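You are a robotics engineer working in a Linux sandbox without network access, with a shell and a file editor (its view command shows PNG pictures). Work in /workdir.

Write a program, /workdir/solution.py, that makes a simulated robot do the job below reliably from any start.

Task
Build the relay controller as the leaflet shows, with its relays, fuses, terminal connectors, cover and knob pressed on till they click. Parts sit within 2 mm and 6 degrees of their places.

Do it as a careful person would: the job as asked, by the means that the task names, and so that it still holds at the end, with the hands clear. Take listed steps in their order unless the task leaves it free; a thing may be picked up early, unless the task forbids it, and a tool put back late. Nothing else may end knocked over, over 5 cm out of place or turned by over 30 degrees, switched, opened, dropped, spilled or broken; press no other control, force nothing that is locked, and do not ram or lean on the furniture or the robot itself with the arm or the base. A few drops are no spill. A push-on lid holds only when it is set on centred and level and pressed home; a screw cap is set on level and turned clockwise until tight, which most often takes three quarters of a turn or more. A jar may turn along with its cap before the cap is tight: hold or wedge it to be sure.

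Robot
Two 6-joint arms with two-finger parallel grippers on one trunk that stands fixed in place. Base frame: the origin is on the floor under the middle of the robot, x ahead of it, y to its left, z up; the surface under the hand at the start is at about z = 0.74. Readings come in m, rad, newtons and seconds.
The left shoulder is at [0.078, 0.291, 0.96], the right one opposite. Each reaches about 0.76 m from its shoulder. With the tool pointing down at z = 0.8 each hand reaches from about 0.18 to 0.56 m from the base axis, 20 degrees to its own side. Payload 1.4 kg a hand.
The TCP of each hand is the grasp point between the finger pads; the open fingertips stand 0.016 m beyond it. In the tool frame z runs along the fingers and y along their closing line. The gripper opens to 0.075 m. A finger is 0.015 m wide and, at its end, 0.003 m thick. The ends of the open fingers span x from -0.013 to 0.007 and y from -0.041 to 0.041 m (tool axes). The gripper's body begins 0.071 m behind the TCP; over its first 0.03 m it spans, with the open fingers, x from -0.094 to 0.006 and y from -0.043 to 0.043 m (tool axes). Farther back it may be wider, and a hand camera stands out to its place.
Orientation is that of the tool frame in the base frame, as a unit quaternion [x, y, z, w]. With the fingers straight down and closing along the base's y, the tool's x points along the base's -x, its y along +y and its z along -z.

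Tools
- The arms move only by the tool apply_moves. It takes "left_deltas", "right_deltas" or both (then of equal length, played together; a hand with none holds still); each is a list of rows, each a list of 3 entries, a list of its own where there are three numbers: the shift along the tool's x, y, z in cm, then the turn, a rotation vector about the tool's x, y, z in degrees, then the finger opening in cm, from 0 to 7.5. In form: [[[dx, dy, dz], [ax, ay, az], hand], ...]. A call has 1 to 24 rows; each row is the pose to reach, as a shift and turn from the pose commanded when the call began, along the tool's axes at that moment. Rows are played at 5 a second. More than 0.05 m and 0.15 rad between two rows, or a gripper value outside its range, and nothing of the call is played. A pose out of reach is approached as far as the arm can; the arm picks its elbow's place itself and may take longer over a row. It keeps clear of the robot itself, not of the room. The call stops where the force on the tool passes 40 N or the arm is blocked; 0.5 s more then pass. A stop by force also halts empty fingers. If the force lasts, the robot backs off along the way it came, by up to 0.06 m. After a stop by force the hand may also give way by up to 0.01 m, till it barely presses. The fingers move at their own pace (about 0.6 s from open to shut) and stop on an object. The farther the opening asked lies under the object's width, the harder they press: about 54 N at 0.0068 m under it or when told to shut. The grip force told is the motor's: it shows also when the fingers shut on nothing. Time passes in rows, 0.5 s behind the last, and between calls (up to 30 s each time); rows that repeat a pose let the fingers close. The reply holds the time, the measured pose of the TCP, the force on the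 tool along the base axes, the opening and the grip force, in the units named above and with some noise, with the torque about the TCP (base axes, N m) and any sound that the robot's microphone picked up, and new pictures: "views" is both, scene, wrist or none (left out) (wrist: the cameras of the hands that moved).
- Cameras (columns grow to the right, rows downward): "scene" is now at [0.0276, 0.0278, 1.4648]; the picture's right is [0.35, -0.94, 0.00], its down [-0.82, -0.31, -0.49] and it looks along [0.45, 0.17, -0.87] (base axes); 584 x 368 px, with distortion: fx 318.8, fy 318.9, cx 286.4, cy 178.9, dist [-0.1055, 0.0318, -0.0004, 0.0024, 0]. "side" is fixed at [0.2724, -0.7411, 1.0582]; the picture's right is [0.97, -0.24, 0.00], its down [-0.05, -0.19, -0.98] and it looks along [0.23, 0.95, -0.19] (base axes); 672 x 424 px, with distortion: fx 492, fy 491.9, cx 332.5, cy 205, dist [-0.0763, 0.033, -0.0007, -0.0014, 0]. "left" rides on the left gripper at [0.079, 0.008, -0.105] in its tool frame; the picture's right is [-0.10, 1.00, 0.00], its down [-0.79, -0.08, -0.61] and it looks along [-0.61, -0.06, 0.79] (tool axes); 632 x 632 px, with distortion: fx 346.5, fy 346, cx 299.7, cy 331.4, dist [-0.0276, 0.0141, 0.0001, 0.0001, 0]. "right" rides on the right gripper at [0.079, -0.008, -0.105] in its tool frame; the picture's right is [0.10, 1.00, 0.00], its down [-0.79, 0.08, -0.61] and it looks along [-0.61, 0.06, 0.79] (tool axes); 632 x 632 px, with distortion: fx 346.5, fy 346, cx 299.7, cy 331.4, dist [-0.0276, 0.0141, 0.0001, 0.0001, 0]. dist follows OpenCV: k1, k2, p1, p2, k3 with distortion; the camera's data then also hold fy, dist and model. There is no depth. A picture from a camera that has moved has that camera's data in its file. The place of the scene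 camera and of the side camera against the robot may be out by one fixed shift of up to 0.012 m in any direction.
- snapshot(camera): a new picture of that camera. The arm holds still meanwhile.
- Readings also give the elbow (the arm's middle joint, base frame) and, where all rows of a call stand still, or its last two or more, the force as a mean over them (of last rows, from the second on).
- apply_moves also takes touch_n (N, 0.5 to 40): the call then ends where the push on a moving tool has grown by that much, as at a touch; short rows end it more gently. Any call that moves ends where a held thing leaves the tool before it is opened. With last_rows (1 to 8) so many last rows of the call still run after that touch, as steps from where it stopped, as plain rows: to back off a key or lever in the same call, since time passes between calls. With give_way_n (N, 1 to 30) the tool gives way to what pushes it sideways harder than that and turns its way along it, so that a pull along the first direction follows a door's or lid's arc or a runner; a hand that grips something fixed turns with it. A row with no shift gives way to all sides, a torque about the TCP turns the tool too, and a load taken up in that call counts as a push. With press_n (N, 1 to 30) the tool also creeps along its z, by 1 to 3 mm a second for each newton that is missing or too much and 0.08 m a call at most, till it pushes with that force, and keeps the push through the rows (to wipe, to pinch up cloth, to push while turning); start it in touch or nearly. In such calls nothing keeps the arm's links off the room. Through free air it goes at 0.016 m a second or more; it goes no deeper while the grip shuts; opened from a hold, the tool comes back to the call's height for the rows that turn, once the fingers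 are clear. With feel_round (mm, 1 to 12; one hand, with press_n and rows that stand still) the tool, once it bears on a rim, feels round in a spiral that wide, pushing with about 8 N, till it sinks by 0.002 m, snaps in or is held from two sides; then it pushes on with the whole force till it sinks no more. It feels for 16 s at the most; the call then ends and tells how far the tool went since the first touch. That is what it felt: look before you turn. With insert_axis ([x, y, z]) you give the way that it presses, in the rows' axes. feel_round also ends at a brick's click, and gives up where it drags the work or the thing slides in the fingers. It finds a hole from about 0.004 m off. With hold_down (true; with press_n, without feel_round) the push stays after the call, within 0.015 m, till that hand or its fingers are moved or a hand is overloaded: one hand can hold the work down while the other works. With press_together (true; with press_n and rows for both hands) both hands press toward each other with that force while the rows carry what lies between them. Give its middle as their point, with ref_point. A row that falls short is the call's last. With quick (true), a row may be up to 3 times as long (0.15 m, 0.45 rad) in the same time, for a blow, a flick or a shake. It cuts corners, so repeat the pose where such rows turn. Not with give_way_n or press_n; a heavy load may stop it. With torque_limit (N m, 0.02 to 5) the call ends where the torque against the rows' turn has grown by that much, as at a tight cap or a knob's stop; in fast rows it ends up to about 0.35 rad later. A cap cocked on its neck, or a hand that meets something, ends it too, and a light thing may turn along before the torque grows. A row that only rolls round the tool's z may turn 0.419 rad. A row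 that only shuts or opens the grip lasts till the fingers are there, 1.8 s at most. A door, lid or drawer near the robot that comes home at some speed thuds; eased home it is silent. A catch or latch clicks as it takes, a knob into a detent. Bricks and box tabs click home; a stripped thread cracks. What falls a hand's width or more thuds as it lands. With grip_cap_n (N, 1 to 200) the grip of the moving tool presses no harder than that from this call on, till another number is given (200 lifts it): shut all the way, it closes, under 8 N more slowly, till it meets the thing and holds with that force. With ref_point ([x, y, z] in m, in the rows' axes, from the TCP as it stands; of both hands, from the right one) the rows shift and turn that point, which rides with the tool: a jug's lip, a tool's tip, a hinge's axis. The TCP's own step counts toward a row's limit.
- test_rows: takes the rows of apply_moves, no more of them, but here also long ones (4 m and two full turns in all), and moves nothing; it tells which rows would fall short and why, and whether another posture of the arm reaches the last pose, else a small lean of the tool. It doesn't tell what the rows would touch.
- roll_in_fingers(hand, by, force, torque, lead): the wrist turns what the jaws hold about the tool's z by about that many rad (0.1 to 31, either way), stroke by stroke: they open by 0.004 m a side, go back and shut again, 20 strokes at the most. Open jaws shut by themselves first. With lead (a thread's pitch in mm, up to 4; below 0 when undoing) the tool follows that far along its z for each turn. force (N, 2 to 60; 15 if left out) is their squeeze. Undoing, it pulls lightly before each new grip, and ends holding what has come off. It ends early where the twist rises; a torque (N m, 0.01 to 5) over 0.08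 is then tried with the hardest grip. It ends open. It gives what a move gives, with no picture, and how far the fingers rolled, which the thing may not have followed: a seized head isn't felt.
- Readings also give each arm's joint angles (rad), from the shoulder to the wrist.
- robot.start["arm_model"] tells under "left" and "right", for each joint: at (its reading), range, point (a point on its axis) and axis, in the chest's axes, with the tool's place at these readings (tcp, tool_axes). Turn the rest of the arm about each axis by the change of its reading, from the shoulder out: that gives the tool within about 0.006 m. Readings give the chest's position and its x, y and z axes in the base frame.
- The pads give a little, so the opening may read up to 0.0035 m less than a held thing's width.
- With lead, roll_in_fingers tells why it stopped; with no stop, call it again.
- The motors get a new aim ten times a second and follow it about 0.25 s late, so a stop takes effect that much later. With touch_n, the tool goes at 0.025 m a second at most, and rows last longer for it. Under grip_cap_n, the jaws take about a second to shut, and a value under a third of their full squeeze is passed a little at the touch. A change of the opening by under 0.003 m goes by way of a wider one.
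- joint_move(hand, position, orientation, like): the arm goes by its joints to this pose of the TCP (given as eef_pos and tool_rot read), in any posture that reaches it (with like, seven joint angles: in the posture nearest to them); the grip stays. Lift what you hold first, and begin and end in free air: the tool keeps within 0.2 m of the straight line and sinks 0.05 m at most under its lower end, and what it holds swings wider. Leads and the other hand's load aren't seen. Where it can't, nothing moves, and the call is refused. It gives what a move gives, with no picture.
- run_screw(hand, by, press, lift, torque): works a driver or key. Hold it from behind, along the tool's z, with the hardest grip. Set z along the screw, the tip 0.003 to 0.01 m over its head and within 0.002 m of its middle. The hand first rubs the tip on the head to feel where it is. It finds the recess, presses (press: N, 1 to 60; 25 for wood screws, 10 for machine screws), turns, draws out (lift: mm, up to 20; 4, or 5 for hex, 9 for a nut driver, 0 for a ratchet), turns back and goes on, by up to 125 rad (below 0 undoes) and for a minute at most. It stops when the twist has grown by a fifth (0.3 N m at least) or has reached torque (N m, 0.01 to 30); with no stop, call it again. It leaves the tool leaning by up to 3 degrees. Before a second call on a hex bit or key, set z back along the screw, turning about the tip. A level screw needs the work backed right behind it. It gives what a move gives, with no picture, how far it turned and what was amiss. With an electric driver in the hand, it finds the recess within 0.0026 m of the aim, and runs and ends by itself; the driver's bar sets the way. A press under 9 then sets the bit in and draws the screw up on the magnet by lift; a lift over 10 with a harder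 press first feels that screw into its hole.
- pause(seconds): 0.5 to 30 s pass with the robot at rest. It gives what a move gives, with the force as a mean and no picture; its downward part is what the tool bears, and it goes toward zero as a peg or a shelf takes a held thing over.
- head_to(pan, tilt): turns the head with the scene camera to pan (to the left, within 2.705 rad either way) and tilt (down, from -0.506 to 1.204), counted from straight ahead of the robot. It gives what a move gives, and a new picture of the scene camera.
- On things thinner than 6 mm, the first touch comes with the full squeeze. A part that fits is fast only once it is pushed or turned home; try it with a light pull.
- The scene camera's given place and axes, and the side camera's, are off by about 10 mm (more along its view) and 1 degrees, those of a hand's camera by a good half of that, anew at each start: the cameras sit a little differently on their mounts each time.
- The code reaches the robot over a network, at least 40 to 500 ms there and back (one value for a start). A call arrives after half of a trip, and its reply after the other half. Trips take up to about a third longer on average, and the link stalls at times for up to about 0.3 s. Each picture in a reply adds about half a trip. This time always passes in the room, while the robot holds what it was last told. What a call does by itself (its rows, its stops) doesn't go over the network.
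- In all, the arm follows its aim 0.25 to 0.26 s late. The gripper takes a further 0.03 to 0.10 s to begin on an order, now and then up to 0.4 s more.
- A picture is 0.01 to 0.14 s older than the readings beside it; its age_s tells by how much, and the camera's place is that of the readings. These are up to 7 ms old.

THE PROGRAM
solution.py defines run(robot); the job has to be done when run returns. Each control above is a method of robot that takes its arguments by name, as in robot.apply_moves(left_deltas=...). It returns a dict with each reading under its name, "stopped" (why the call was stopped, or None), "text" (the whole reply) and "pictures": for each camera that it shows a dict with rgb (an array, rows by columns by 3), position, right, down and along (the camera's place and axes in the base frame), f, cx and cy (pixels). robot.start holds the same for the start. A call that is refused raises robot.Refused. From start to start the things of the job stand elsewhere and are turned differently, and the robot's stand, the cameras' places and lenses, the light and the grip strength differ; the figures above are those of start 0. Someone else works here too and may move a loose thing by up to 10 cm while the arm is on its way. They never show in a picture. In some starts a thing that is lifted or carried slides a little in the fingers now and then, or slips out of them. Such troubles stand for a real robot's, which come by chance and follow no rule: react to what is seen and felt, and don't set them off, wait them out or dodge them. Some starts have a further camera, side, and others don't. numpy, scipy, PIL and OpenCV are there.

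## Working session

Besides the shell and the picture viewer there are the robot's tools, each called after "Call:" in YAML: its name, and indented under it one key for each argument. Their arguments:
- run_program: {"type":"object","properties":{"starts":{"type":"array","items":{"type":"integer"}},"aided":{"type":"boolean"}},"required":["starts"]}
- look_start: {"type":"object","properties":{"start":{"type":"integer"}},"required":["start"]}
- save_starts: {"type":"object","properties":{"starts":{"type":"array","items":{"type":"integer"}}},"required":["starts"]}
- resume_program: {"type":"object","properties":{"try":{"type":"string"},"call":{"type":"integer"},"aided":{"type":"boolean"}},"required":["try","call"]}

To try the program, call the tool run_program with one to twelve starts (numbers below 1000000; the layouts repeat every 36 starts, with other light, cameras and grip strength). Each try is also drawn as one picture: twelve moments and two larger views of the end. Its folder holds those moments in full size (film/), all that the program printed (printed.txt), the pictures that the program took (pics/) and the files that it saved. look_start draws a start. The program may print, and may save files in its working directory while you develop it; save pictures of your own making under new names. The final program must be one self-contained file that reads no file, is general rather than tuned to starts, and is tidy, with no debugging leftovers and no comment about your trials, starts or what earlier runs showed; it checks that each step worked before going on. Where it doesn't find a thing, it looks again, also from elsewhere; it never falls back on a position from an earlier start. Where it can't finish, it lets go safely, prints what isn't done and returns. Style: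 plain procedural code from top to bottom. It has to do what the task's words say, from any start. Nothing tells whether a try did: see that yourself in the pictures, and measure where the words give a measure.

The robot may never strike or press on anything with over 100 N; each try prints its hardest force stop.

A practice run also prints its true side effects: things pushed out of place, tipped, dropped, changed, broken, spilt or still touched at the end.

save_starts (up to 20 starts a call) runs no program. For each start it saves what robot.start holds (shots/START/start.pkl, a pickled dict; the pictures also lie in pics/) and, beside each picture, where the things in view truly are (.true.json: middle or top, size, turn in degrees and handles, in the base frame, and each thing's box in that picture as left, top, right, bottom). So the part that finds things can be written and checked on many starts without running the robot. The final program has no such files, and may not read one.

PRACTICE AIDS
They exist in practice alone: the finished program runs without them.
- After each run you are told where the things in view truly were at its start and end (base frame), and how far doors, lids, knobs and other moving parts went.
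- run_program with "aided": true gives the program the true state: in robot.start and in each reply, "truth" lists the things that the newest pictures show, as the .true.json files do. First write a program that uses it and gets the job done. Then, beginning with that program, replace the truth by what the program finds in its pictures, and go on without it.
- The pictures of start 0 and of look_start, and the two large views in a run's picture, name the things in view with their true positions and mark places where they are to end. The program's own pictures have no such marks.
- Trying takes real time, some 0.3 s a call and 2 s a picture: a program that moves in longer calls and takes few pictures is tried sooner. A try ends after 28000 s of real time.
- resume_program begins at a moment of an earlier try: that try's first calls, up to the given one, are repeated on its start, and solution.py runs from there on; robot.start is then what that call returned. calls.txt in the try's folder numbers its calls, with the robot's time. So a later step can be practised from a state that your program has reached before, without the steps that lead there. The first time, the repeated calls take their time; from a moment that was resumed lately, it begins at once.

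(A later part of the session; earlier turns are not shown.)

```bash
cd /workdir; cat src/e_calib.py src/f_parts.py src/g_room.py src/h_plan.py src/i_unit.py
```

```text
# ---------------------------------------------------------------- finding large things

def lying_flat(kind, x, y, yaw):
    return shift(x, y, TABLE_Z - SHAPES[kind]["low"][2]) @ turn(Z, yaw)


def levelled(kind, pose):
    return lying_flat(kind, *pose[:2, 3], heading(pose[:2, 0]))


def best_fit(view, shape, trials, loose):
    """A large thing's best fit from among trial poses."""
    firmness, results = slack(trials[0], UP, 30, 15, *((15, 3) if loose else (4, 1))), []
    for trial in by_colours(view, shape, trials, blur=0.008 * view["size"][0] if view["hand"] else 1.5):
        rough = blend(view, shape, trial, firmness, view["screens"], (7, 3.5) if view["hand"] else (3, 1.5))
        results.append(fit(view, shape, rough, firmness, view["screens"], (6, 4, 2.5, 2) if view["hand"] else (3, 2, 2)))
        if results[-1]["share"] > 0.7:
            break
    return max(results, key=lambda result: result["share"])


def sight(view, thing, reach, loose=False):
    """Finds a large thing within reach of where it was."""
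    x, y, yaw = lattice(spread(reach, 7), spread(reach, 7), spread(min(reach / 3, 42), 7)).T
    return best_fit(view, thing["shape"], thing["pose"] @ shift(x, y, 0) @ turn(Z, yaw), loose)


def yellow_end(view, pose):
    """Above zero where the housing's yellow mark shows as a pose has it, below zero where it shows at the other end."""
    marks = carry(pose @ turn(Z, np.array([0, 180])), lattice([-87, -85], np.arange(-48, -33, 2), [16]))
    pixels = project(view, marks)
    yellow = (sample(view["tint"], pixels)[..., 1] > 0.45).mean(1) - 0.4
    return (yellow * within(view, pixels).all(1)) @ (1, -1)


# ---------------------------------------------------------------- calibrating the arms and cameras

def solve_calibration(sightings):
    """Joint offsets, camera mounts and landmark places that agree best with all sightings."""
    marks = list({id(s["thing"]): s["thing"] for s in sightings}.values())
    which = [[mark is s["thing"] for mark in marks].index(True) for s in sightings]
    noise = np.diag(np.array([1, 1, 1, 0.25, 0.25, 0.25]) ** 2)
    scales = [np.linalg.cholesky(inv(inv(s["weight"] + 1e-4 * np.eye(6)) + noise * (1 if s["hand"] else 16))).T for s in sightings]
    fingers = {hand: np.linalg.cholesky(arms[hand]["finger weight"] + 1e-6 * np.eye(6)).T for hand in SIDE}

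    def unpack(v):
        offsets = {hand: v[12 * i:12 * i + 6] for i, hand in enumerate(SIDE)}
        eyes = {hand: arms[hand]["stated eye"] @ twist(v[12 * i + 6:12 * i + 12]) for i, hand in enumerate(SIDE)}
        return offsets, eyes, twist(v[24:30]), [lying_flat(mark["kind"], *place) for mark, place in zip(marks, v[30:].reshape(-1, 3))]

    def misfits(v):
        offsets, eyes, head, places = unpack(v)
        errors = []
        for s, index, scale in zip(sightings, which, scales):
            camera = forward(s["hand"], s["stated"] + offsets[s["hand"]]) @ eyes[s["hand"]] if s["hand"] else s["stated"] @ head
            error = scale @ untwist(inv(camera @ s["seen"]) @ places[index])
            errors.append(error / (1 + error @ error / 12) ** 0.4)
        for i, hand in enumerate(SIDE):
            errors += [offsets[hand] / (1, 1.5, 1.5, 2, 2, 3), v[12 * i + 6:12 * i + 12] / (6, 6, 8, 0.4, 0.4, 0.4),
                       fingers[hand] @ untwist(arms[hand]["finger eye"] @ inv(eyes[hand]))]
        return np.concatenate(errors + [v[24:30] / (10, 10, 15, 1, 1, 1)])

    first = [np.r_[arms[hand]["offset"], untwist(inv(arms[hand]["stated eye"]) @ arms[hand]["eye"])] for hand in SIDE]
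    first += [untwist(link["head"])] + [np.r_[mark["pose"][:2, 3], heading(mark["pose"][:2, 0])] for mark in marks]
    result = least_squares(misfits, np.concatenate(first), max_nfev=12, x_scale="jac")
    offsets, eyes, link["head"], places = unpack(result.x)
    for hand in SIDE:
        arms[hand].update(offset=offsets[hand], eye=eyes[hand])
    for mark, place in zip(marks, places):
        mark["pose"] = place
    return norm(result.fun[:6 * len(sightings)].reshape(-1, 6), axis=1)


def sighting(view, thing, result):
    return dict(hand=view["hand"], stated=view["stated"], seen=inv(view["pose"]) @ result["pose"], weight=result["weight"], thing=thing)

# ---------------------------------------------------------------- finding small parts

PAINTS = {"relay": BLUE, "yellow fuse": YELLOW, "red fuse": RED, "green connector": GREEN,
          "orange connector": ORANGE, "grey connector": GREY, "knob": BLACK}
NEUTRAL = 5   # from this index on, the paints have no hue
RESTS = np.array([np.eye(4), turn(Y, 90), turn(Y, -90), turn(X, 90), turn(X, -90), turn(X, 180)])


def sort_colours(tints):
    """For each tint the index of the part in PAINTS that it may belong to, or -1 for the table."""
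    samples = [(index, tint(colour)) for index, paint in enumerate(np.array(list(PAINTS.values())))
               for colour in (0.6 * lit(paint, 0 * UP), 1.1 * lit(paint, 0 * UP), 0.8 * paint, 1.25 * paint - 20, paint + 45)]
    samples += [(-1, tint(TABLE * gain)) for gain in (0.3, 0.45, 0.7, 1.1)]
    labels, centres = map(np.array, zip(*samples))
    return labels[((centres ** 2).sum(1) - 2 * tints @ centres.T).argmin(-1)]


def resting(shape, attitude, middle, floor):
    """The pose of a part in some attitude, with its main solid's middle over a point and its foot on a floor."""
    x, y, _ = middle - carry(attitude, [shape["solids"][0][0].mean(0)])[0]
    return shift(x, y, floor - carry(attitude, shape["corners"])[:, 2].min()) @ attitude


def middle_of(thing):
    return carry(thing["pose"], [thing["shape"]["solids"][0][0].mean(0)])[0]


def outline(view, solids, pose, origin, size):
    """The picture of solids as a mask, within a window."""
    mask = np.zeros(tuple(size[::-1]), np.uint8)
    for corners, _, _ in solids:
        pixels = (project(view, carry(pose, corners)) - origin) * 8
        cv2.fillConvexPoly(mask, cv2.convexHull(pixels.astype(np.int32)), 1, shift=3)
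    return mask


def agreement(view, shape, pose, others, pixels):
    """How well the colours at some pixels agree with a body, each of whose faces may be lit in its own way."""
    _, paint, normal, owner = render(view["pose"], [(shape, pose)] + list(others), rays(view, pixels))
    seen, wanted, main = sample(view["tint"], pixels), tint(lit(paint, normal)), (paint == shape["solids"][0][1]).all(1)
    merit = np.where(owner < 0, table_likeness(seen), likeness(seen, wanted, 0.3) * (1 - table_likeness(seen)))
    faces = np.where(owner == 0, np.round(normal @ pose[:3, :3]) @ (1, 3, 9), np.nan)
    for face in np.unique(faces[main & (owner == 0)]):
        on = faces == face
        lighting = np.clip(np.median((seen - wanted)[on & main], 0), -0.45, 0.45)
        close = likeness(seen[on], wanted[on] + np.where(main[on, None], 1, (0, 0, 1)) * lighting,
                         np.where(main[on, None], (0.17, 0.17, 0.08), (0.4, 0.4, 0.15)))
        merit[on] = close * (1 - table_likeness(seen[on]))
    return merit.mean()


def identify(view, kind, pixel, floor, others):
    """The ways in which a part may lie near a pixel, the likeliest first."""
    shape, own = SHAPES[kind], list(PAINTS).index(kind)
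    painted = [solid for solid in shape["solids"] if solid[1] == PAINTS[kind]]
    spot = ground(view, pixel, floor + 12)
    half = int(26 * view["focal"][0] / norm(spot - view["pose"][:3, 3])) + 3
    size, origin = np.array([2 * half + 1] * 2), np.round(pixel).astype(int) - half
    labels = view["labels"]
    evidence = np.select([labels == own, labels < 0, labels >= NEUTRAL], [1, -1, 0.8 if own >= NEUTRAL else 0.15], -0.1)
    evidence = cv2.getRectSubPix(evidence.astype(np.float32), (3 * half + 1 | 1,) * 2, tuple(map(float, origin + half)))
    guesses = []
    for rest in RESTS:
        for quarter in range(0, 360, 360 if kind == "knob" and abs(rest[2, 2]) > 0.5 else 90):
            tried = []
            for yaw in range(quarter, quarter + 90, 15):
                pose = resting(shape, turn(Z, yaw) @ rest, spot, floor)
                scores = cv2.matchTemplate(evidence, outline(view, painted, pose, origin, size).astype(np.float32), cv2.TM_CCORR)
                moved = np.array(cv2.minMaxLoc(scores)[3]) - (len(scores) - 1) / 2
                tried.append((scores.max(), shift(*(ground(view, pixel + moved, floor + 12) - spot)) @ pose))
            guesses.append(max(tried, key=lambda guess: guess[0]))
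    pixels, best = origin + lattice(*[np.arange(0, 2 * half, half / 22)] * 2), max(score for score, _ in guesses)
    results = []
    for score, pose in guesses:
        if score >= 0.7 * best or pose[2, 2] > 0.5:
            result = fit(view, shape, pose, slack(pose, UP, 8, 12, 2.5, 2), others, (5, 3, 2))
            result["merit"] = (result["share"] + 0.15 * pose[2, 2]
                               + 12 * agreement(view, shape, result["pose"], others, pixels))
            results.append(result)
    return sorted(results, key=lambda result: -result["merit"])


# ---------------------------------------------------------------- room for the hand

MAP_SIZE, MAP_CENTRE = (1100, 1700), np.array([100, 800])
MARGINS, MARGIN_COSTS = np.array([0, 1, 3, 6, 10]), np.array([np.inf, 20, 6, 2, 0])
GRIPPER_BODY = [((-96, -80), (-46, 46), (-70, -51)), ((-96, 9), (-66, 66), (-103, -69)),
                ((-84, -4), (-40, 40), (-206, -103)), ((9, 76), (-16, 16), (-135, -108)),
                ((76, 101), (-26, 26), (-130, -101))]


def stamp(heights, points, value):
    cv2.fillConvexPoly(heights, cv2.convexHull(np.round((points[:, :2] + MAP_CENTRE)[:, ::-1] * 8).astype(np.int32)), value, shift=3)


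def relief(*without):
    """How high things stand over the table, a pixel to the mm, grown by each of the margins."""
    heights = np.zeros(MAP_SIZE, np.uint8)
    solids = [carry(thing["pose"], solid[0]) for thing in things if not any(thing is other for other in without)
              for solid in thing["shape"]["solids"]]
    for corners in sorted(solids, key=lambda corners: corners[:, 2].max()):
        stamp(heights, corners, int(np.clip(corners[:, 2].max() - TABLE_Z + 0.5, 1, 245)))
    grown = [cv2.dilate(heights, cv2.getStructuringElement(cv2.MORPH_ELLIPSE, (2 * margin + 1,) * 2)) for margin in MARGINS[1:]]
    return np.array([layer + (layer > 0) * np.uint8(margin // 2) for layer, margin in zip(grown, MARGINS[1:])])


def cells(points):
    spots = np.clip(points[..., :2] + np.float32(MAP_CENTRE + 0.5), 0, np.float32(MAP_SIZE) - 1).astype(np.int32)
    return spots[..., 0] * MAP_SIZE[1] + spots[..., 1]


def room(layers, poses, points):
    """For each pose, the index of the widest margin by which points that ride with it clear the table and all things."""
    grades = []
    for batch in np.array_split(poses.astype(np.float32), 1 + len(poses) // 300):
        spots = carry(batch, points)
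        heights, places = spots[..., 2] - TABLE_Z, cells(spots)
        grades.append(sum((heights > layer.take(places)).all(1).astype(int) for layer in layers))
    return np.concatenate(grades)


@cache
def gripper_points(width):
    """Points on the outside of the gripper, holding something this wide and slightly opened."""
    points = []
    for side, slackness, z in lattice([-1, 1], [0, 4], np.r_[16, 13.8, np.arange(11, -16, -3), np.arange(-20, -43, -5.5)]):
        front, back, thick = (np.interp(-z, -FINGER_SECTIONS[:, 0], FINGER_SECTIONS[:, k]) for k in (1, 2, 3))
        inner = width / 2 + slackness
        section = np.linspace((front, inner + thick), (back, inner), 3 + int((front - back) / 14))
        points += [(x, side * y, z) for x, y in [(front, inner), *section]]
    for box in GRIPPER_BODY:
        filled = lattice(*[np.linspace(low, high, 2 + int((high - low) / 20)) for low, high in box])
        points += list(filled[((filled == filled.min(0)) | (filled == filled.max(0))).sum(1) > (box[2][0] < -200)])
    return np.array(points, np.float32)


def footprint(shape, rest, border):
    """Points just over the table, under a thing in some attitude and for a border around it, in the thing's frame."""
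    corners = carry(rest, shape["corners"])
    low, high = corners.min(0), corners.max(0)
    across = [np.linspace(a - border, b + border, 3 + int((b - a + 2 * border) / 13)) for a, b in zip(low[:2], high[:2])]
    return carry(inv(rest), lattice(*across, [low[2] + 0.5]))


def on_table(points, border):
    return (points[..., :2] @ link["table"][:, :2].T + link["table"][:, 2] < -border).all((-1, -2))


# ---------------------------------------------------------------- planning

BUILDER = "left"   # the hand that fits the parts; the other one only brings them within its reach
MOVE_COST, FUSE_PITCH = 30, -43
LARGE = ("housing", "board", "cover", "tray")
HANDLES = {"housing": slab(0, 0, 40, 16.5, (4, 8.9), SHELL), "board": slab(0, 0, 25, 17.2, (0, 10.7), SOCKET)}
DEPTHS = {"housing": [4.4], "board": [8], "cover": [13], "relay": [9], "knob": [11], "fuse": [14], "connector": [11, 6.5]}
WORK_ZONE = shape_of([block((-100, 175), (-68, 68), (0, 1), TABLE)], 12)   # around the housing, with room for the tilted hand


def family(kind):
    return kind.split()[-1]


def rest_of(pose):
    """The one of the plain attitudes that a pose is nearest to."""
    return RESTS[(RESTS[:, 2, :3] @ pose[2, :3]).argmax()]


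def grip_on(corners, attitude, depth, pitch, lean=0, along=0):
    """The tool's pose and opening for gripping across a solid, seen in an attitude in which the fingers close along y."""
    box = carry(attitude, corners)
    (x, y, _), (length, width, _) = (box.min(0) + box.max(0)) / 2, np.ptp(box, axis=0)
    share = np.clip(pitch / 43, -1, 1)
    x += along + share * (np.clip(length / 2 - 3.2, 0, 5) if pitch < 50 else 0) - 2 * (1 - abs(share))
    z = box[:, 2].max() - max(depth, 7 * bool(lean) + width / 2 * np.tan(np.radians(abs(lean)))) + 2.5 * abs(share)
    return inv(attitude) @ shift(x, y, z) @ pointing(0, pitch, lean) @ shift(-1.3, 0, -16), round(width)


def grips_at_rest(kind, rest, makeshift):
    """Ways to grip a thing that lies in some attitude: tool pose in its frame, width, cost, and whether it will do for fitting."""
    upright, sort, shape, grips = bool(rest[2, 2] > 0.5), family(kind), SHAPES[kind], []
    for yaw in range(0, 360, 180 if kind in LARGE else 15):
        attitude, askew = turn(Z, yaw) @ rest, 0 if sort == "knob" and upright else abs((yaw + 45) % 90 - 45)
        endwise = abs(attitude[1, 2]) > 0.75
        corners = shape["corners"] if endwise or askew else HANDLES.get(kind, shape["solids"][0])[0]
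        depths = DEPTHS[sort] if upright else [min(np.ptp(carry(rest, corners)[:, 2]) - 1, 12)]
        pitches = [0, 32, 45, 52] * makeshift if askew else [0, 10, 20, -12, 32, 45, 52, FUSE_PITCH][:4 if sort == "board" else 6 if kind in LARGE else 7 + upright]
        leans = [0, -14, 14, -22, 22] if sort == "cover" and makeshift else [0]
        for depth, pitch, lean, along in lattice(depths, pitches, leans, [0, -35, 35, -65, 65][:5 if sort == "cover" else 3 if kind in LARGE else 1]):
            grip, width = grip_on(corners, attitude, depth, pitch, lean, along)
            fits = upright and not (lean or along or askew) and (width > 20 or sort not in ("relay", "fuse"))
            fits = fits and (abs(pitch) <= 20 if kind in LARGE else pitch in (0, FUSE_PITCH * (sort == "fuse")))
            grips.append((grip, width, 25 * endwise + 4 * (depth < depths[0]) + abs(lean) + askew + abs(along) / 3, fits))
    if sort == "housing" and makeshift:
        for x, yaw, pitch in lattice([-85, 85], [-90, 90], [0, 20, 32, 45]):
            grips.append((*grip_on(slab(x, 0, 5, 9, (0, 16), SHELL)[0], turn(Z, yaw), 11, pitch), 40, False))
    return grips


def efforts(hand, layers, poses, grips, widths):
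    """How awkward it is for a hand to hold a thing at each pose in each grip, and the room that it has there."""
    tools = poses[:, None] @ grips
    cost, grades, spare = np.full(tools.shape[:2], np.inf), np.zeros(tools.shape[:2], int), np.zeros(tools.shape[:2])
    steep = tools[..., 2, 2] < -0.6
    spare[steep] = np.minimum(leeway(hand, tools[steep]), leeway(hand, shift(0, 0, 25) @ tools[steep]))
    for width in np.unique(widths):
        chosen = (spare > 0.5) & (widths == width)
        if chosen.any():
            grades[chosen] = room(layers, tools[chosen], gripper_points(width))
            cost[chosen] = MARGIN_COSTS[grades[chosen]] + 60 / (spare[chosen] + 1) + slant(tools[chosen][:, :3, 2], -UP) / 6
    return cost, grades


def free_places(thing, layers, rests, wanted=lambda spots: True):
    """Poses at which a thing may be set down on the table in some attitudes, with room to grip it anew."""
    spots, shape = lattice(np.arange(235.0, 540, 12), np.arange(-230.0, 680, 12)), thing["shape"]
    free = cv2.distanceTransform((layers[0] == 0).astype(np.uint8), cv2.DIST_L2, 3).take(cells(spots))
    free = np.minimum(free, 90) * on_table(spots[:, None], 45) * wanted(spots)
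    spots = spots[[k for k in best_distinct(free - norm(spots - (330, 120), axis=1) / 40, spots[:, None], 50, 26) if free[k] > 0]]
    poses = []
    for rest in rests:
        turned = np.array([resting(shape, turn(Z, yaw) @ rest, np.zeros(3), TABLE_Z) for yaw in range(0, 360, 30)])
        placed, foot = (shift(*spots.T, 0)[:, None] @ turned).reshape(-1, 4, 4), footprint(shape, rest, 6)
        poses.append(placed[(room(layers, placed, foot) == len(layers)) & on_table(carry(placed, foot), 10)])
    return np.concatenate(poses)


def plan(thing, goals, goal_costs, fitting):
    """The first move on the cheapest way, by way of free places, to bring a thing to one of the goal poses; or None."""
    layers, rest, count = relief(thing), rest_of(thing["pose"]), len(goals)
    rests = [RESTS[0]] if rest[2, 2] > 0.5 else [RESTS[0], rest] if rest[2, 2] > -0.5 else RESTS[[0, 1, 5]]
    for staged, makeshift, enough in ((False, False, 2 * MOVE_COST), (True, False, 7 * MOVE_COST), (True, True, np.inf)):
        grips, widths, costs, fits = map(np.array, zip(*[grip for each in rests for grip in grips_at_rest(thing["kind"], each, makeshift)]))
        poses = np.concatenate([goals, [thing["pose"]]] + ([free_places(thing, layers, rests)] if staged else []))
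        cost, grades = map(np.array, zip(*[efforts(hand, layers, poses, grips, widths) for hand in SIDE]))
        if fitting:
            cost[:, :count] += np.where(fits & (np.array(list(SIDE)) == BUILDER)[:, None, None], 0, np.inf)
        left_to_do = np.r_[goal_costs - np.min(goal_costs), np.full(len(poses) - count, np.inf)]
        for _ in range(4):
            onward = cost + left_to_do[:, None] + costs
            onward[:, count] = np.inf
            total = cost + onward.min(1, keepdims=True) + MOVE_COST
            left_to_do[count:] = total.min((0, 2))[count:]
        if left_to_do[count] < enough:
            hand, grip = np.unravel_index(total[:, count].argmin(), (len(SIDE), len(grips)))
            target = onward[hand, :, grip].argmin()
            return dict(hand=list(SIDE)[hand], grip=grips[grip], width=widths[grip], target=poses[target], cost=left_to_do[count],
                        goal=target if target < count else None, margins=MARGINS[grades[hand, [count, target], grip]])
    return None


def distance_to_zone(sites, points):
    """How far the nearest of some points lies outside the work zone of a housing at each site."""
    local = carry(inv(sites), points)[..., :2]
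    return norm(np.maximum(0, np.maximum(WORK_ZONE["low"][:2] - local, local - WORK_ZONE["high"][:2])), axis=-1).min(-1)


def outskirts(thing):
    return carry(thing["pose"], thing["shape"]["points"][::7])


def site_costs(housing, sites):
    """How ill each pose of the housing suits the work to be done on it, counting what would have to be cleared away."""
    out = sites[:, :2, 3] - shoulder(BUILDER)[:2]
    cost = ((norm(out, axis=1) - 375) / 18) ** 2 + (np.einsum("ni,ni->n", unit(out), sites[:, :2, 0]) / 0.17) ** 2
    tools = np.concatenate([shift(np.array([20, 37]), 0, 27) @ pointing(180, FUSE_PITCH) @ shift(0, 0, -16)]
                           + [shift(x, y, 42) @ pointing(np.array([0, 180])) for x in (-60, 60) for y in (-41, 41)])
    cost += 150 / np.maximum(leeway(BUILDER, sites[:, None] @ tools).min(1), 1e-3)
    cost[~on_table(carry(sites, housing["shape"]["corners"]), 20)] = np.inf
    for thing in things:
        if thing is not housing:
            distance = distance_to_zone(sites, outskirts(thing))
            cost += np.where(distance > 0, 6 * np.exp(-distance / 15), {"tray": 1e4, "leaflet": 1e4, "board": 70, "cover": 60}.get(thing["kind"], 30))
    return cost


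def best_sites(housing):
    """The poses for the housing that suit the work best, and their costs."""
    radius, bearing, yaw = lattice(np.arange(320, 461, 14), np.arange(-50, 51, 2.5), [-105, -90, -75, 75, 90, 105]).T
    sites = shift(*shoulder(BUILDER)[:2], TABLE_Z) @ turn(Z, bearing) @ shift(radius, 0, 0) @ turn(Z, yaw)
    cost = site_costs(housing, sites)
    chosen = best_distinct(-cost, carry(sites, [(-90, 0, 0), (90, 0, 0)]), 30, 8)
    return sites[chosen], cost[chosen]


# ---------------------------------------------------------------- the controller as the leaflet shows it

def seat_at(x, y, z, *yaws):
    """The poses that a part may take in the housing, from its place on the board."""
    return shift(x, y, PCB_TOP + z) @ turn(Z, np.array(yaws or [0]))


PCB_TOP = 10.6
STEPS = [
    [("board", seat_at(0, 0, 0))],
    [("relay", seat_at(x, 0, 1)) for x in (-66, -45, -24, -3)],
    [("yellow fuse", seat_at(20, 0, 1, 0, 180)), ("red fuse", seat_at(37, 0, 1, 0, 180))],
    [("green connector", seat_at(x, -41, 0.7)) for x in (-46, 0, 46)],
    [("grey connector", seat_at(30, 41, 0.7, 180)), ("orange connector", seat_at(-46, 41, 0.7, 180))],
    [("cover", seat_at(0, 0, 5.4))],
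    [("knob", seat_at(63, 0, 43, 0, 15))],
]


def joined(shape, part, pose):
    """A shape with a part's shape added to it."""
    return shape_of(shape["solids"] + [(carry(pose, corners), colour, edged) for corners, colour, edged in part["solids"]], 2.2)
```

```bash
cd /workdir; cat src/j_world.py src/k_hands.py
```

```text
# ---------------------------------------------------------------- keeping track of what is on the table

def known(kind):
    return [thing for thing in things if thing["kind"] == kind]


def forget(thing):
    things[:] = [other for other in things if other is not thing]


def bodies(chosen):
    return [(thing["shape"], thing["pose"]) for thing in chosen]


def roughly(kind, spot):
    """A small part of which only the place is known."""
    _, width, height = np.sort(SHAPES[kind]["high"] - SHAPES[kind]["low"])
    return dict(kind=kind, shape=shape_of([drum(0, [np.hypot(width, height) / 2 + 2] * 2, (0, height), PAINTS[kind], 10)], 3),
                pose=shift(spot[0], spot[1], TABLE_Z), sure=False)


def covered(view, hiding, border):
    """The pixels behind some bodies, or within some pixels of them."""
    mask = np.zeros(tuple(view["size"][::-1]), np.uint8)
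    for shape, pose in hiding:
        if carry(inv(view["pose"]) @ pose, shape["corners"])[:, 2].max() > 20:
            mask |= outline(view, shape["solids"], pose, np.zeros(2), view["size"])
    return cv2.dilate(mask, np.ones((2 * border + 1,) * 2, np.uint8)) > 0


def in_plain_sight(view, points, hidden):
    pixels = project(view, points)
    return within(view, pixels, 4) & (sample(hidden.astype(np.float32), pixels) < 0.5) & (carry(inv(view["pose"]), points)[..., 2] > 20)


def table_map(view):
    """Notes the table's outline; gives a grid of spots and how far each lies within something that stands on the table."""
    brown = cv2.morphologyEx((table_likeness(view["tint"]) > 0.2).astype(np.uint8), cv2.MORPH_OPEN, np.ones((3, 3)))
    _, regions, stats, _ = cv2.connectedComponentsWithStats(brown)
    rows, columns = np.nonzero(regions == 1 + stats[1:, cv2.CC_STAT_AREA].argmax())
    link["table"] = ConvexHull(ground(view, np.c_[columns, rows][::5], TABLE_Z)[:, :2]).equations
    spots = np.stack(np.meshgrid(np.arange(100.0, 1000, 6), np.arange(-600.0, 900, 6), TABLE_Z + 8, indexing="ij"), -1)[:, :, 0]
    taken = on_table(spots[:, :, None], 8) & (sample(brown.astype(np.float32), project(view, spots)) < 0.5)
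    return spots, 6 * cv2.distanceTransform(cv2.medianBlur(taken.astype(np.uint8), 5), cv2.DIST_L2, 3)


def find_large(view, kind):
    """Seeks a large thing all over the table."""
    spots, depth = table_map(view)
    others = covered(view, bodies(thing for thing in things if thing["kind"] in LARGE and thing["kind"] != kind), 0)
    half = min(SHAPES[kind]["high"][:2])
    chosen = (depth > 0.6 * half) & (depth < 1.3 * half + 20) & in_plain_sight(view, spots, others)
    x, y, _ = spots[::2, ::2][chosen[::2, ::2]].T
    if not len(x):
        return dict(share=0.0)
    trials = lying_flat(kind, x[:, None], y[:, None], np.arange(0, 180 if kind in ("tray", "housing") else 360, 12))
    return best_fit(view, (known(kind) or [dict(shape=SHAPES[kind])])[0]["shape"], trials.reshape(-1, 4, 4), True)


def find_leaflet(view):
    """Marks the ground under and behind the standing leaflet as out of bounds."""
    spots, depth = table_map(view)
    core = (depth > 26) & in_plain_sight(view, spots, covered(view, bodies(thing for thing in things if thing["kind"] in LARGE), 8))
    count, regions, stats, _ = cv2.connectedComponentsWithStats(core.astype(np.uint8))
    if count > 1:
        region = (regions == 1 + stats[1:, cv2.CC_STAT_AREA].argmax()).astype(np.uint8)
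        corners = cv2.convexHull(spots[cv2.dilate(region, np.ones((9, 9))) * depth > 0][:, :2].astype(np.float32))[:, 0]
        things[:] = [thing for thing in things if thing["kind"] != "leaflet"]
        solid = np.array([(x, y, z) for x, y in corners.astype(float) for z in (0, 240)]), WHITE, True
        things.append(dict(kind="leaflet", shape=shape_of([solid], 3), pose=shift(0, 0, TABLE_Z)))


def blobs(view):
    """Kind, pixel and place of each patch of colour that may be a loose small part."""
    border, labels = 9 if view["hand"] else 2, view["labels"]
    hidden = covered(view, view["screens"] + bodies(thing for thing in things if thing["kind"] not in (*PAINTS, "tray")), border)
    neutral = ((labels >= NEUTRAL) | (view["image"].max(-1) < 52)) & ~covered(view, bodies(known("tray")), border)
    found = []
    for index, kind in enumerate(list(PAINTS)[:NEUTRAL] + [None]):
        mask = ((labels == index if kind else neutral) & ~hidden).astype(np.uint8)
        mask = cv2.morphologyEx(mask, cv2.MORPH_OPEN, np.ones((3 if view["hand"] else 1 + (kind is None),) * 2))
        count, regions, stats, centres = cv2.connectedComponentsWithStats(cv2.morphologyEx(mask, cv2.MORPH_CLOSE, np.ones((border + 1 | 1,) * 2)))
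        spots = ground(view, centres[1:], TABLE_Z + 12)
        areas = stats[1:, cv2.CC_STAT_AREA] * (carry(inv(view["pose"]), spots)[:, 2] / view["focal"][0]) ** 2
        for k in np.nonzero((areas > (130 if kind else 180)) & (areas < 3500) & on_table(spots[:, None], 12))[0]:
            region = regions == k + 1
            shade = kind or ("knob" if np.median(view["image"][region]) < 65 else "grey connector")
            found.append(dict(kind=shade, pixel=centres[k + 1], spot=spots[k], area=areas[k]))
            neutral &= cv2.dilate(region.astype(np.uint8), np.ones((border + 3 | 1,) * 2)) == 0
    return [blob for blob in found if not any(other["area"] > 1.8 * blob["area"] and norm(other["spot"] - blob["spot"]) < (17 if view["hand"] else 26)
                                              for other in found)], hidden


def follow_large(view, thing):
    """Brings the pose of a large thing up to date, if enough of it is in the picture."""
    points, _, beside = top_colours(thing["shape"])
    points = carry(thing["pose"], points[~beside])
    shown = in_plain_sight(view, points, covered(view, view["screens"], 5))
    if shown.mean() < 0.25:
        return False
    bare = (sample(table_likeness(view["tint"]), project(view, points[shown])) > 0.3).mean()
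    firmness = slack(thing["pose"], UP, 5, 3, 3, 1)
    result = fit(view, thing["shape"], thing["pose"], firmness, view["screens"], (8, 5, 3, 2) if view["hand"] else (3, 2))
    if result["share"] < 0.55 and (shown.mean() > 0.6 or bare > 0.2):
        result = sight(view, thing, 105 if bare > 0.2 else 21)
    if result["share"] >= 0.55:
        thing["pose"] = levelled(thing["kind"], result["pose"])
    return result["share"] >= 0.55


def notice(view):
    """Brings what is known up to date with a picture; gives the things seen, small ones with their pixel."""
    seen = [thing for thing in things if thing["kind"] in LARGE and follow_large(view, thing)]
    found, hidden = blobs(view)
    unseen = [thing for thing in things if thing["kind"] in PAINTS]
    for blob in sorted(found, key=lambda blob: -blob["area"]):
        distances = [norm((middle_of(thing) - blob["spot"])[:2]) + 99 * (thing["kind"] != blob["kind"]) for thing in unseen]
        if min(distances, default=99) < 25:
            thing = unseen.pop(int(np.argmin(distances)))
            if not thing["sure"] or min(distances) > 12:
                thing.update(roughly(blob["kind"], blob["spot"]))
        else:
            thing = roughly(blob["kind"], blob["spot"])
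            things.append(thing)
        thing["pixel"] = blob["pixel"]
        seen.append(thing)
    for thing in unseen:
        if in_plain_sight(view, middle_of(thing) + lattice([-7, 7], [-7, 7], [0]), hidden).all():
            forget(thing)
    return seen


def examine(view, thing):
    """Tells from a near picture just how a small part lies; true if it is such a part."""
    near = [other for other in things if other is not thing and (other.get("sure") or other["kind"] in LARGE)
            and norm((outskirts(other) - middle_of(thing))[:, :2], axis=1).min() < 60]
    floor = TABLE_Z + relief(*(other for other in things if other["kind"] in PAINTS))[0].take(cells(middle_of(thing)))
    best = identify(view, thing["kind"], thing["pixel"], floor, view["screens"] + bodies(near))[0]
    if best["share"] > 0.4:
        rest = rest_of(best["pose"])
        thing.update(shape=SHAPES[thing["kind"]], pose=best["pose"])
        attitude = turn(Z, heading((best["pose"] @ inv(rest))[:2, 0])) @ rest
        thing.update(pose=resting(thing["shape"], attitude, middle_of(thing), floor), sure=True)
    return best["share"] > 0.4


# ---------------------------------------------------------------- travelling

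SAFE_Z = TABLE_Z + 82


def radial(hand, points):
    """The heading of points from an arm's shoulder, and their distance from it."""
    out = (points - shoulder(hand))[..., :2]
    return heading(out), norm(out, axis=-1)


def lowest(hand, poses):
    """The height of the lowest point of a hand and its load."""
    load, points = arms[hand]["load"], [(0, 0, 16), *lattice([-96, 9], [-66, 66], [-60]), *lattice([101], [-26, 26], [-101])]
    if load:
        points = np.vstack([points, carry(inv(load["grip"]), load["shape"]["corners"] - (0, 0, 15 * (load["kind"] in LARGE)))])
    return carry(poses, points)[..., 2].min(-1)


def way_up(hand, pose):
    """Poses that lead from one near the table to a safe height, and then in from the leaflet."""
    bearing, distance = radial(hand, pose[:3, 3])
    inward = np.arange(0, 200, 4)[:, None] * -turn(Z, bearing)[:2, 0]
    raised = shift(*inward.T, max(0, SAFE_Z - lowest(hand, pose))) @ pose
    first = (leeway(hand, raised) > 0).argmax()
    return [raised[first], raised[int(np.clip((distance - 520) / 4, first, len(raised) - 1))]]


def travel(hand, goal, gap=None):
    """Takes a hand to a safe height over a pose, the other hand having made way; false if it was stopped."""
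    for other in SIDE:
        if other != hand:
            park(other)
    arms[hand]["parked"] = False
    return fly(hand, goal, gap)


def fly(hand, goal, gap=None):
    here, (up, out), (down, back) = tool(hand), way_up(hand, tool(hand)), way_up(hand, goal)
    path = []
    if up[2, 3] > here[2, 3] + 20:
        path += straight(here, shift(0, 0, 16) @ here, 9) + straight(shift(0, 0, 16) @ here, up) + [up]
    if norm((here - goal)[:2, 3]) > 40 or slant(here[:3, :3].T, goal[:3, :3].T).max() > 20:
        path += straight(up, out) * int(norm(up - out) > 1)
        arc = np.array(sweep(hand, out, back))
        arc[:, 2, 3] += np.maximum(0, SAFE_Z - lowest(hand, arc))
        path += list(arc) + straight(back, down) * int(norm(back - down) > 1)
    else:
        path += straight(up, down)
    return play(hand, path + [down], gap)


def park(hand):
    if not arms[hand]["parked"]:
        arms[hand]["parked"] = fly(hand, shift(110, 555 * SIDE[hand], 1000) @ pointing(79 * SIDE[hand]), 75)


def viewpoint(hand, target, postures, distance):
    """The first pose within reach, of some rolls, pitches and leans, from which the hand's camera has a target before it."""
    roll, pitch, lean = np.transpose(postures)
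    poses = pointing(radial(hand, target)[0] + roll, pitch, lean)
    poses[:, :3, 3] = target - poses[:, :3, :3] @ carry(arms[hand]["eye"], [distance * unit(np.array([0, -0.3, 1]))])[0]
    poses[:, 2, 3] += np.maximum(0, SAFE_Z - lowest(hand, poses))
    usable = (leeway(hand, poses) > 5) & (room(relief(), poses, gripper_points(75)) == len(MARGINS) - 1)
    return poses[usable.argmax()] if usable.any() else None


def look_at(hand, target, postures, distance):
    """A picture of a place on the table from a hand's camera, or None."""
    pose = viewpoint(hand, target, postures, distance)
    if pose is None or not travel(hand, pose, 75):
        return None
    settle(hand, pose, 12)
    return look(hand)


# ---------------------------------------------------------------- getting ready

HEAD_POSES = [(0.15, 0.9), (0.5, 0.85), (-0.25, 0.95)]
CALIBRATION_POSTURES = [(0, 0, 0), (0, 28, 0), (-45, 10, -15), (-90, 0, 0), (-90, -25, 0), (45, 0, 15), (90, 0, 0), (90, 25, 0)]


def survey(number=0):
    for hand in SIDE:
        park(hand)
    return overview(*HEAD_POSES[number % len(HEAD_POSES)])


def find_all_large():
    """Finds the tray, the board, the cover and the housing with the head's camera; gives those sightings."""
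    sightings = []
    for number in range(len(HEAD_POSES)):
        view = survey(number)
        for kind in ("tray", "board", "cover", "housing"):
            result = dict(share=0) if known(kind) else find_large(view, kind)
            if result["share"] > 0.5:
                things.append(dict(kind=kind, shape=SHAPES[kind], pose=levelled(kind, result["pose"])))
                sightings.append(sighting(view, things[-1], result))
        find_leaflet(view)
        if all(known(kind) for kind in LARGE):
            break
    if not all(known(kind) for kind in ("board", "cover", "housing")):
        raise RuntimeError("the housing, the board or the cover is not to be seen")
    return sightings


def calibrate(sightings):
    """Looks at the large things in many postures, to learn where the hands and cameras truly are."""
    for hand in ("left", "right"):
        count = 0
        marks = sorted((thing for thing in things if thing["kind"] in LARGE), key=lambda thing: radial(hand, thing["pose"][:3, 3])[1])
        for number, posture in enumerate(CALIBRATION_POSTURES):
            in_reach = [mark for mark in marks if viewpoint(hand, mark["pose"][:3, 3], [posture], 290) is not None]
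            if not in_reach:
                continue
            view = look_at(hand, in_reach[-1 if number == 1 else number % len(in_reach)]["pose"][:3, 3], [posture], 290)
            for mark in marks if view else []:
                shown = in_plain_sight(view, outskirts(mark), covered(view, view["screens"], 5)).mean() > 0.7
                result = sight(view, mark, 35 if count < 3 else 14, True) if shown and norm(mark["pose"][:3, 3] - view["pose"][:3, 3]) < 430 else None
                if result and result["share"] > 0.55:
                    sightings.append(sighting(view, mark, result))
                    count += 1
            if count and (number < 3 or number == len(CALIBRATION_POSTURES) - 1):
                solve_calibration(sightings)
        if count < 3 and hand == BUILDER:
            raise RuntimeError("the hand's camera does not make out the large parts")
    solve_calibration(sightings)


def get_ready():
    for hand in SIDE:
        park(hand)
        find_fingers(hand)
    calibrate(find_all_large())
    view = survey()
    find_leaflet(view)
    notice(view)


# ---------------------------------------------------------------- seeking, taking and setting down

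def inspect(thing, number=0):
    """Looks at a thing from near; true if it is there, and then its pose is exact."""
    target = middle_of(thing)
    hands = sorted(SIDE, key=lambda hand: radial(hand, target)[1] - 600 * (hand == BUILDER and radial(hand, target)[1] < 575))
    postures = lattice(np.roll([0, 40, -40], -number), [12, 25, 38, 0, -15], [0])
    view = look_at(hands[0], target, postures, 290 if thing["kind"] in LARGE else 195)
    view = view or look_at(hands[0], target, postures, 340) or look_at(hands[1], target, postures, 300)
    seen = notice(view) if view else []
    for other in seen:
        if other["kind"] in PAINTS and (other is thing or not other["sure"]) and norm(middle_of(other) - target) < 85:
            other["sure"] = examine(view, other)
    if thing["kind"] == "housing" and thing["shape"] is SHAPES["housing"] and view:
        mark = yellow_end(view, thing["pose"])
        thing["pose"] = thing["pose"] @ turn(Z, 180 * (mark < 0))
        if abs(mark) < 0.3:
            return False
    return any(other is thing for other in seen) and thing.get("sure", True)


def locate(kind):
    """A loose part of some kind, freshly seen from near; it is sought anew where it is not found."""
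    for number in range(9):
        candidates = sorted(known(kind), key=lambda thing: (-thing.get("handled", 0), thing.get("doubts", 0), radial(BUILDER, middle_of(thing))[1]))
        if candidates and candidates[0].get("doubts", 0) < 2:
            thing, before = candidates[0], middle_of(candidates[0])
            if inspect(thing, thing.get("doubts", 0)) and norm(middle_of(thing) - before) < 40:
                thing["doubts"] = 0
                return thing
            thing.update(doubts=thing.get("doubts", 0) + 1, handled=0)
            continue
        view = survey(number)
        notice(view)
        for thing in candidates:
            thing["doubts"] = 0
            result = find_large(view, kind) if kind in LARGE else dict(share=0)
            if result["share"] > 0.5:
                thing["pose"] = levelled(kind, result["pose"])
    raise RuntimeError(f"the {kind} is not to be found")


def refit(view, shape, pose, firmness, others, reach):
    """Fits a body that may lie some mm off its expected pose, in its plane of freedom."""
    results = [fit(view, shape, pose, firmness, others, (6, 4, 3, 2))]
    if results[0]["share"] < 0.62:
        spreads, axes = np.linalg.eigh(inv(firmness))
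        offsets = lattice(*[np.linspace(-reach, reach, 9)] * 3) * np.sqrt(spreads[3:]) @ axes[:, 3:].T
        trials = np.array([pose @ twist(offset) for offset in offsets])
        results += [fit(view, shape, trial, firmness, others, (5, 3, 2), pose) for trial in by_edges(view, shape, pose, trials, others, 2)]
    return max(results, key=lambda result: result["share"] + 0.06 * (result is results[0]))


def neighbours(thing):
    return bodies(other for other in things if other is not thing and (other.get("sure") or other["kind"] in LARGE)
                  and norm((outskirts(other) - middle_of(thing))[:, :2], axis=1).min() < 70)


def holds(hand):
    return opening(hand) > 2.5


def take(thing, move):
    """Grips a thing as planned; false if it was not where it had been or was not caught."""
    hand, gap = move["hand"], move["width"] + 8 + min(10, 2 * move["margins"][0] - 2)
    if not (travel(hand, thing["pose"] @ move["grip"], gap) and glide(hand, thing["pose"] @ move["grip"], (40, 24))):
        return False
    view = look(hand)
    result = refit(view, thing["shape"], thing["pose"], slack(thing["pose"], UP, 3.5, 3, 1, 0.8), view["screens"] + neighbours(thing), 3)
    if result["share"] < 0.42 or norm((result["pose"] - thing["pose"])[:3, 3]) > 12:
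        return False
    goal = result["pose"] @ move["grip"]
    if not glide(hand, goal, (13, 4, 0)):
        return False
    x, _, z = (inv(goal) @ tool(hand))[:3, 3]
    set_fingers(hand, 0)
    if not holds(hand) or (move["goal"] is not None and abs(opening(hand) + 1.2 - move["width"]) > 3.5):
        set_fingers(hand, gap)
        return False
    forget(thing)
    thing.update(grip=move["grip"] @ shift(x, 0, z), handled=link["reply"]["clock"])
    arms[hand]["load"] = thing
    return True


def let_go(hand, slackness):
    """Opens the fingers a little and lifts them clear; the thing counts as lying where it was held."""
    thing, arms[hand]["load"] = arms[hand]["load"], None
    thing["pose"] = tool(hand) @ inv(thing["grip"])
    set_fingers(hand, opening(hand) + slackness)
    play(hand, straight(tool(hand), shift(0, 0, 28) @ tool(hand), 8))
    return thing


def lost(hand):
    """Notes that a thing has left the fingers, somewhere on the way."""
    thing, arms[hand]["load"] = arms[hand]["load"], None
    spot = tool(hand)[:3, 3]
    thing.update(roughly(thing["kind"], spot) if thing["kind"] in PAINTS else dict(pose=levelled(thing["kind"], tool(hand) @ inv(thing["grip"]))))
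    things.append(thing)


def check_grip(hand, view, others, reach):
    """Measures how the load sits in the fingers, in which it may have slid; gives the share of its edges seen."""
    thing = arms[hand]["load"]
    pose = view["tool"] @ inv(thing["grip"])
    result = refit(view, thing["shape"], pose, slack(pose, view["tool"][:3, 1], 1.5, 3, 0.5, 0.8), view["screens"] + others, reach)
    if result["share"] > 0.4:
        thing["grip"] = inv(result["pose"]) @ view["tool"]
    return result["share"]


def carry_to(hand, pose):
    """Brings the load over a pose; false if it was lost."""
    for _ in range(3):
        if travel(hand, pose @ arms[hand]["load"]["grip"]) or not holds(hand):
            break
    if not holds(hand):
        lost(hand)
    return holds(hand)


def put(hand, pose, margin=6):
    """Sets the load down on the table; false if it was lost on the way."""
    if not carry_to(hand, pose):
        return False
    thing = arms[hand]["load"]
    glide(hand, pose @ thing["grip"], (25,))
    check_grip(hand, look(hand), [], 3)
    glide(hand, pose @ thing["grip"], (9, 2, -1.2))
    let_go(hand, 8 + min(6, 2 * margin - 2))
    thing.update(pose=pose, sure=True)
    things.append(thing)
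    return True
```

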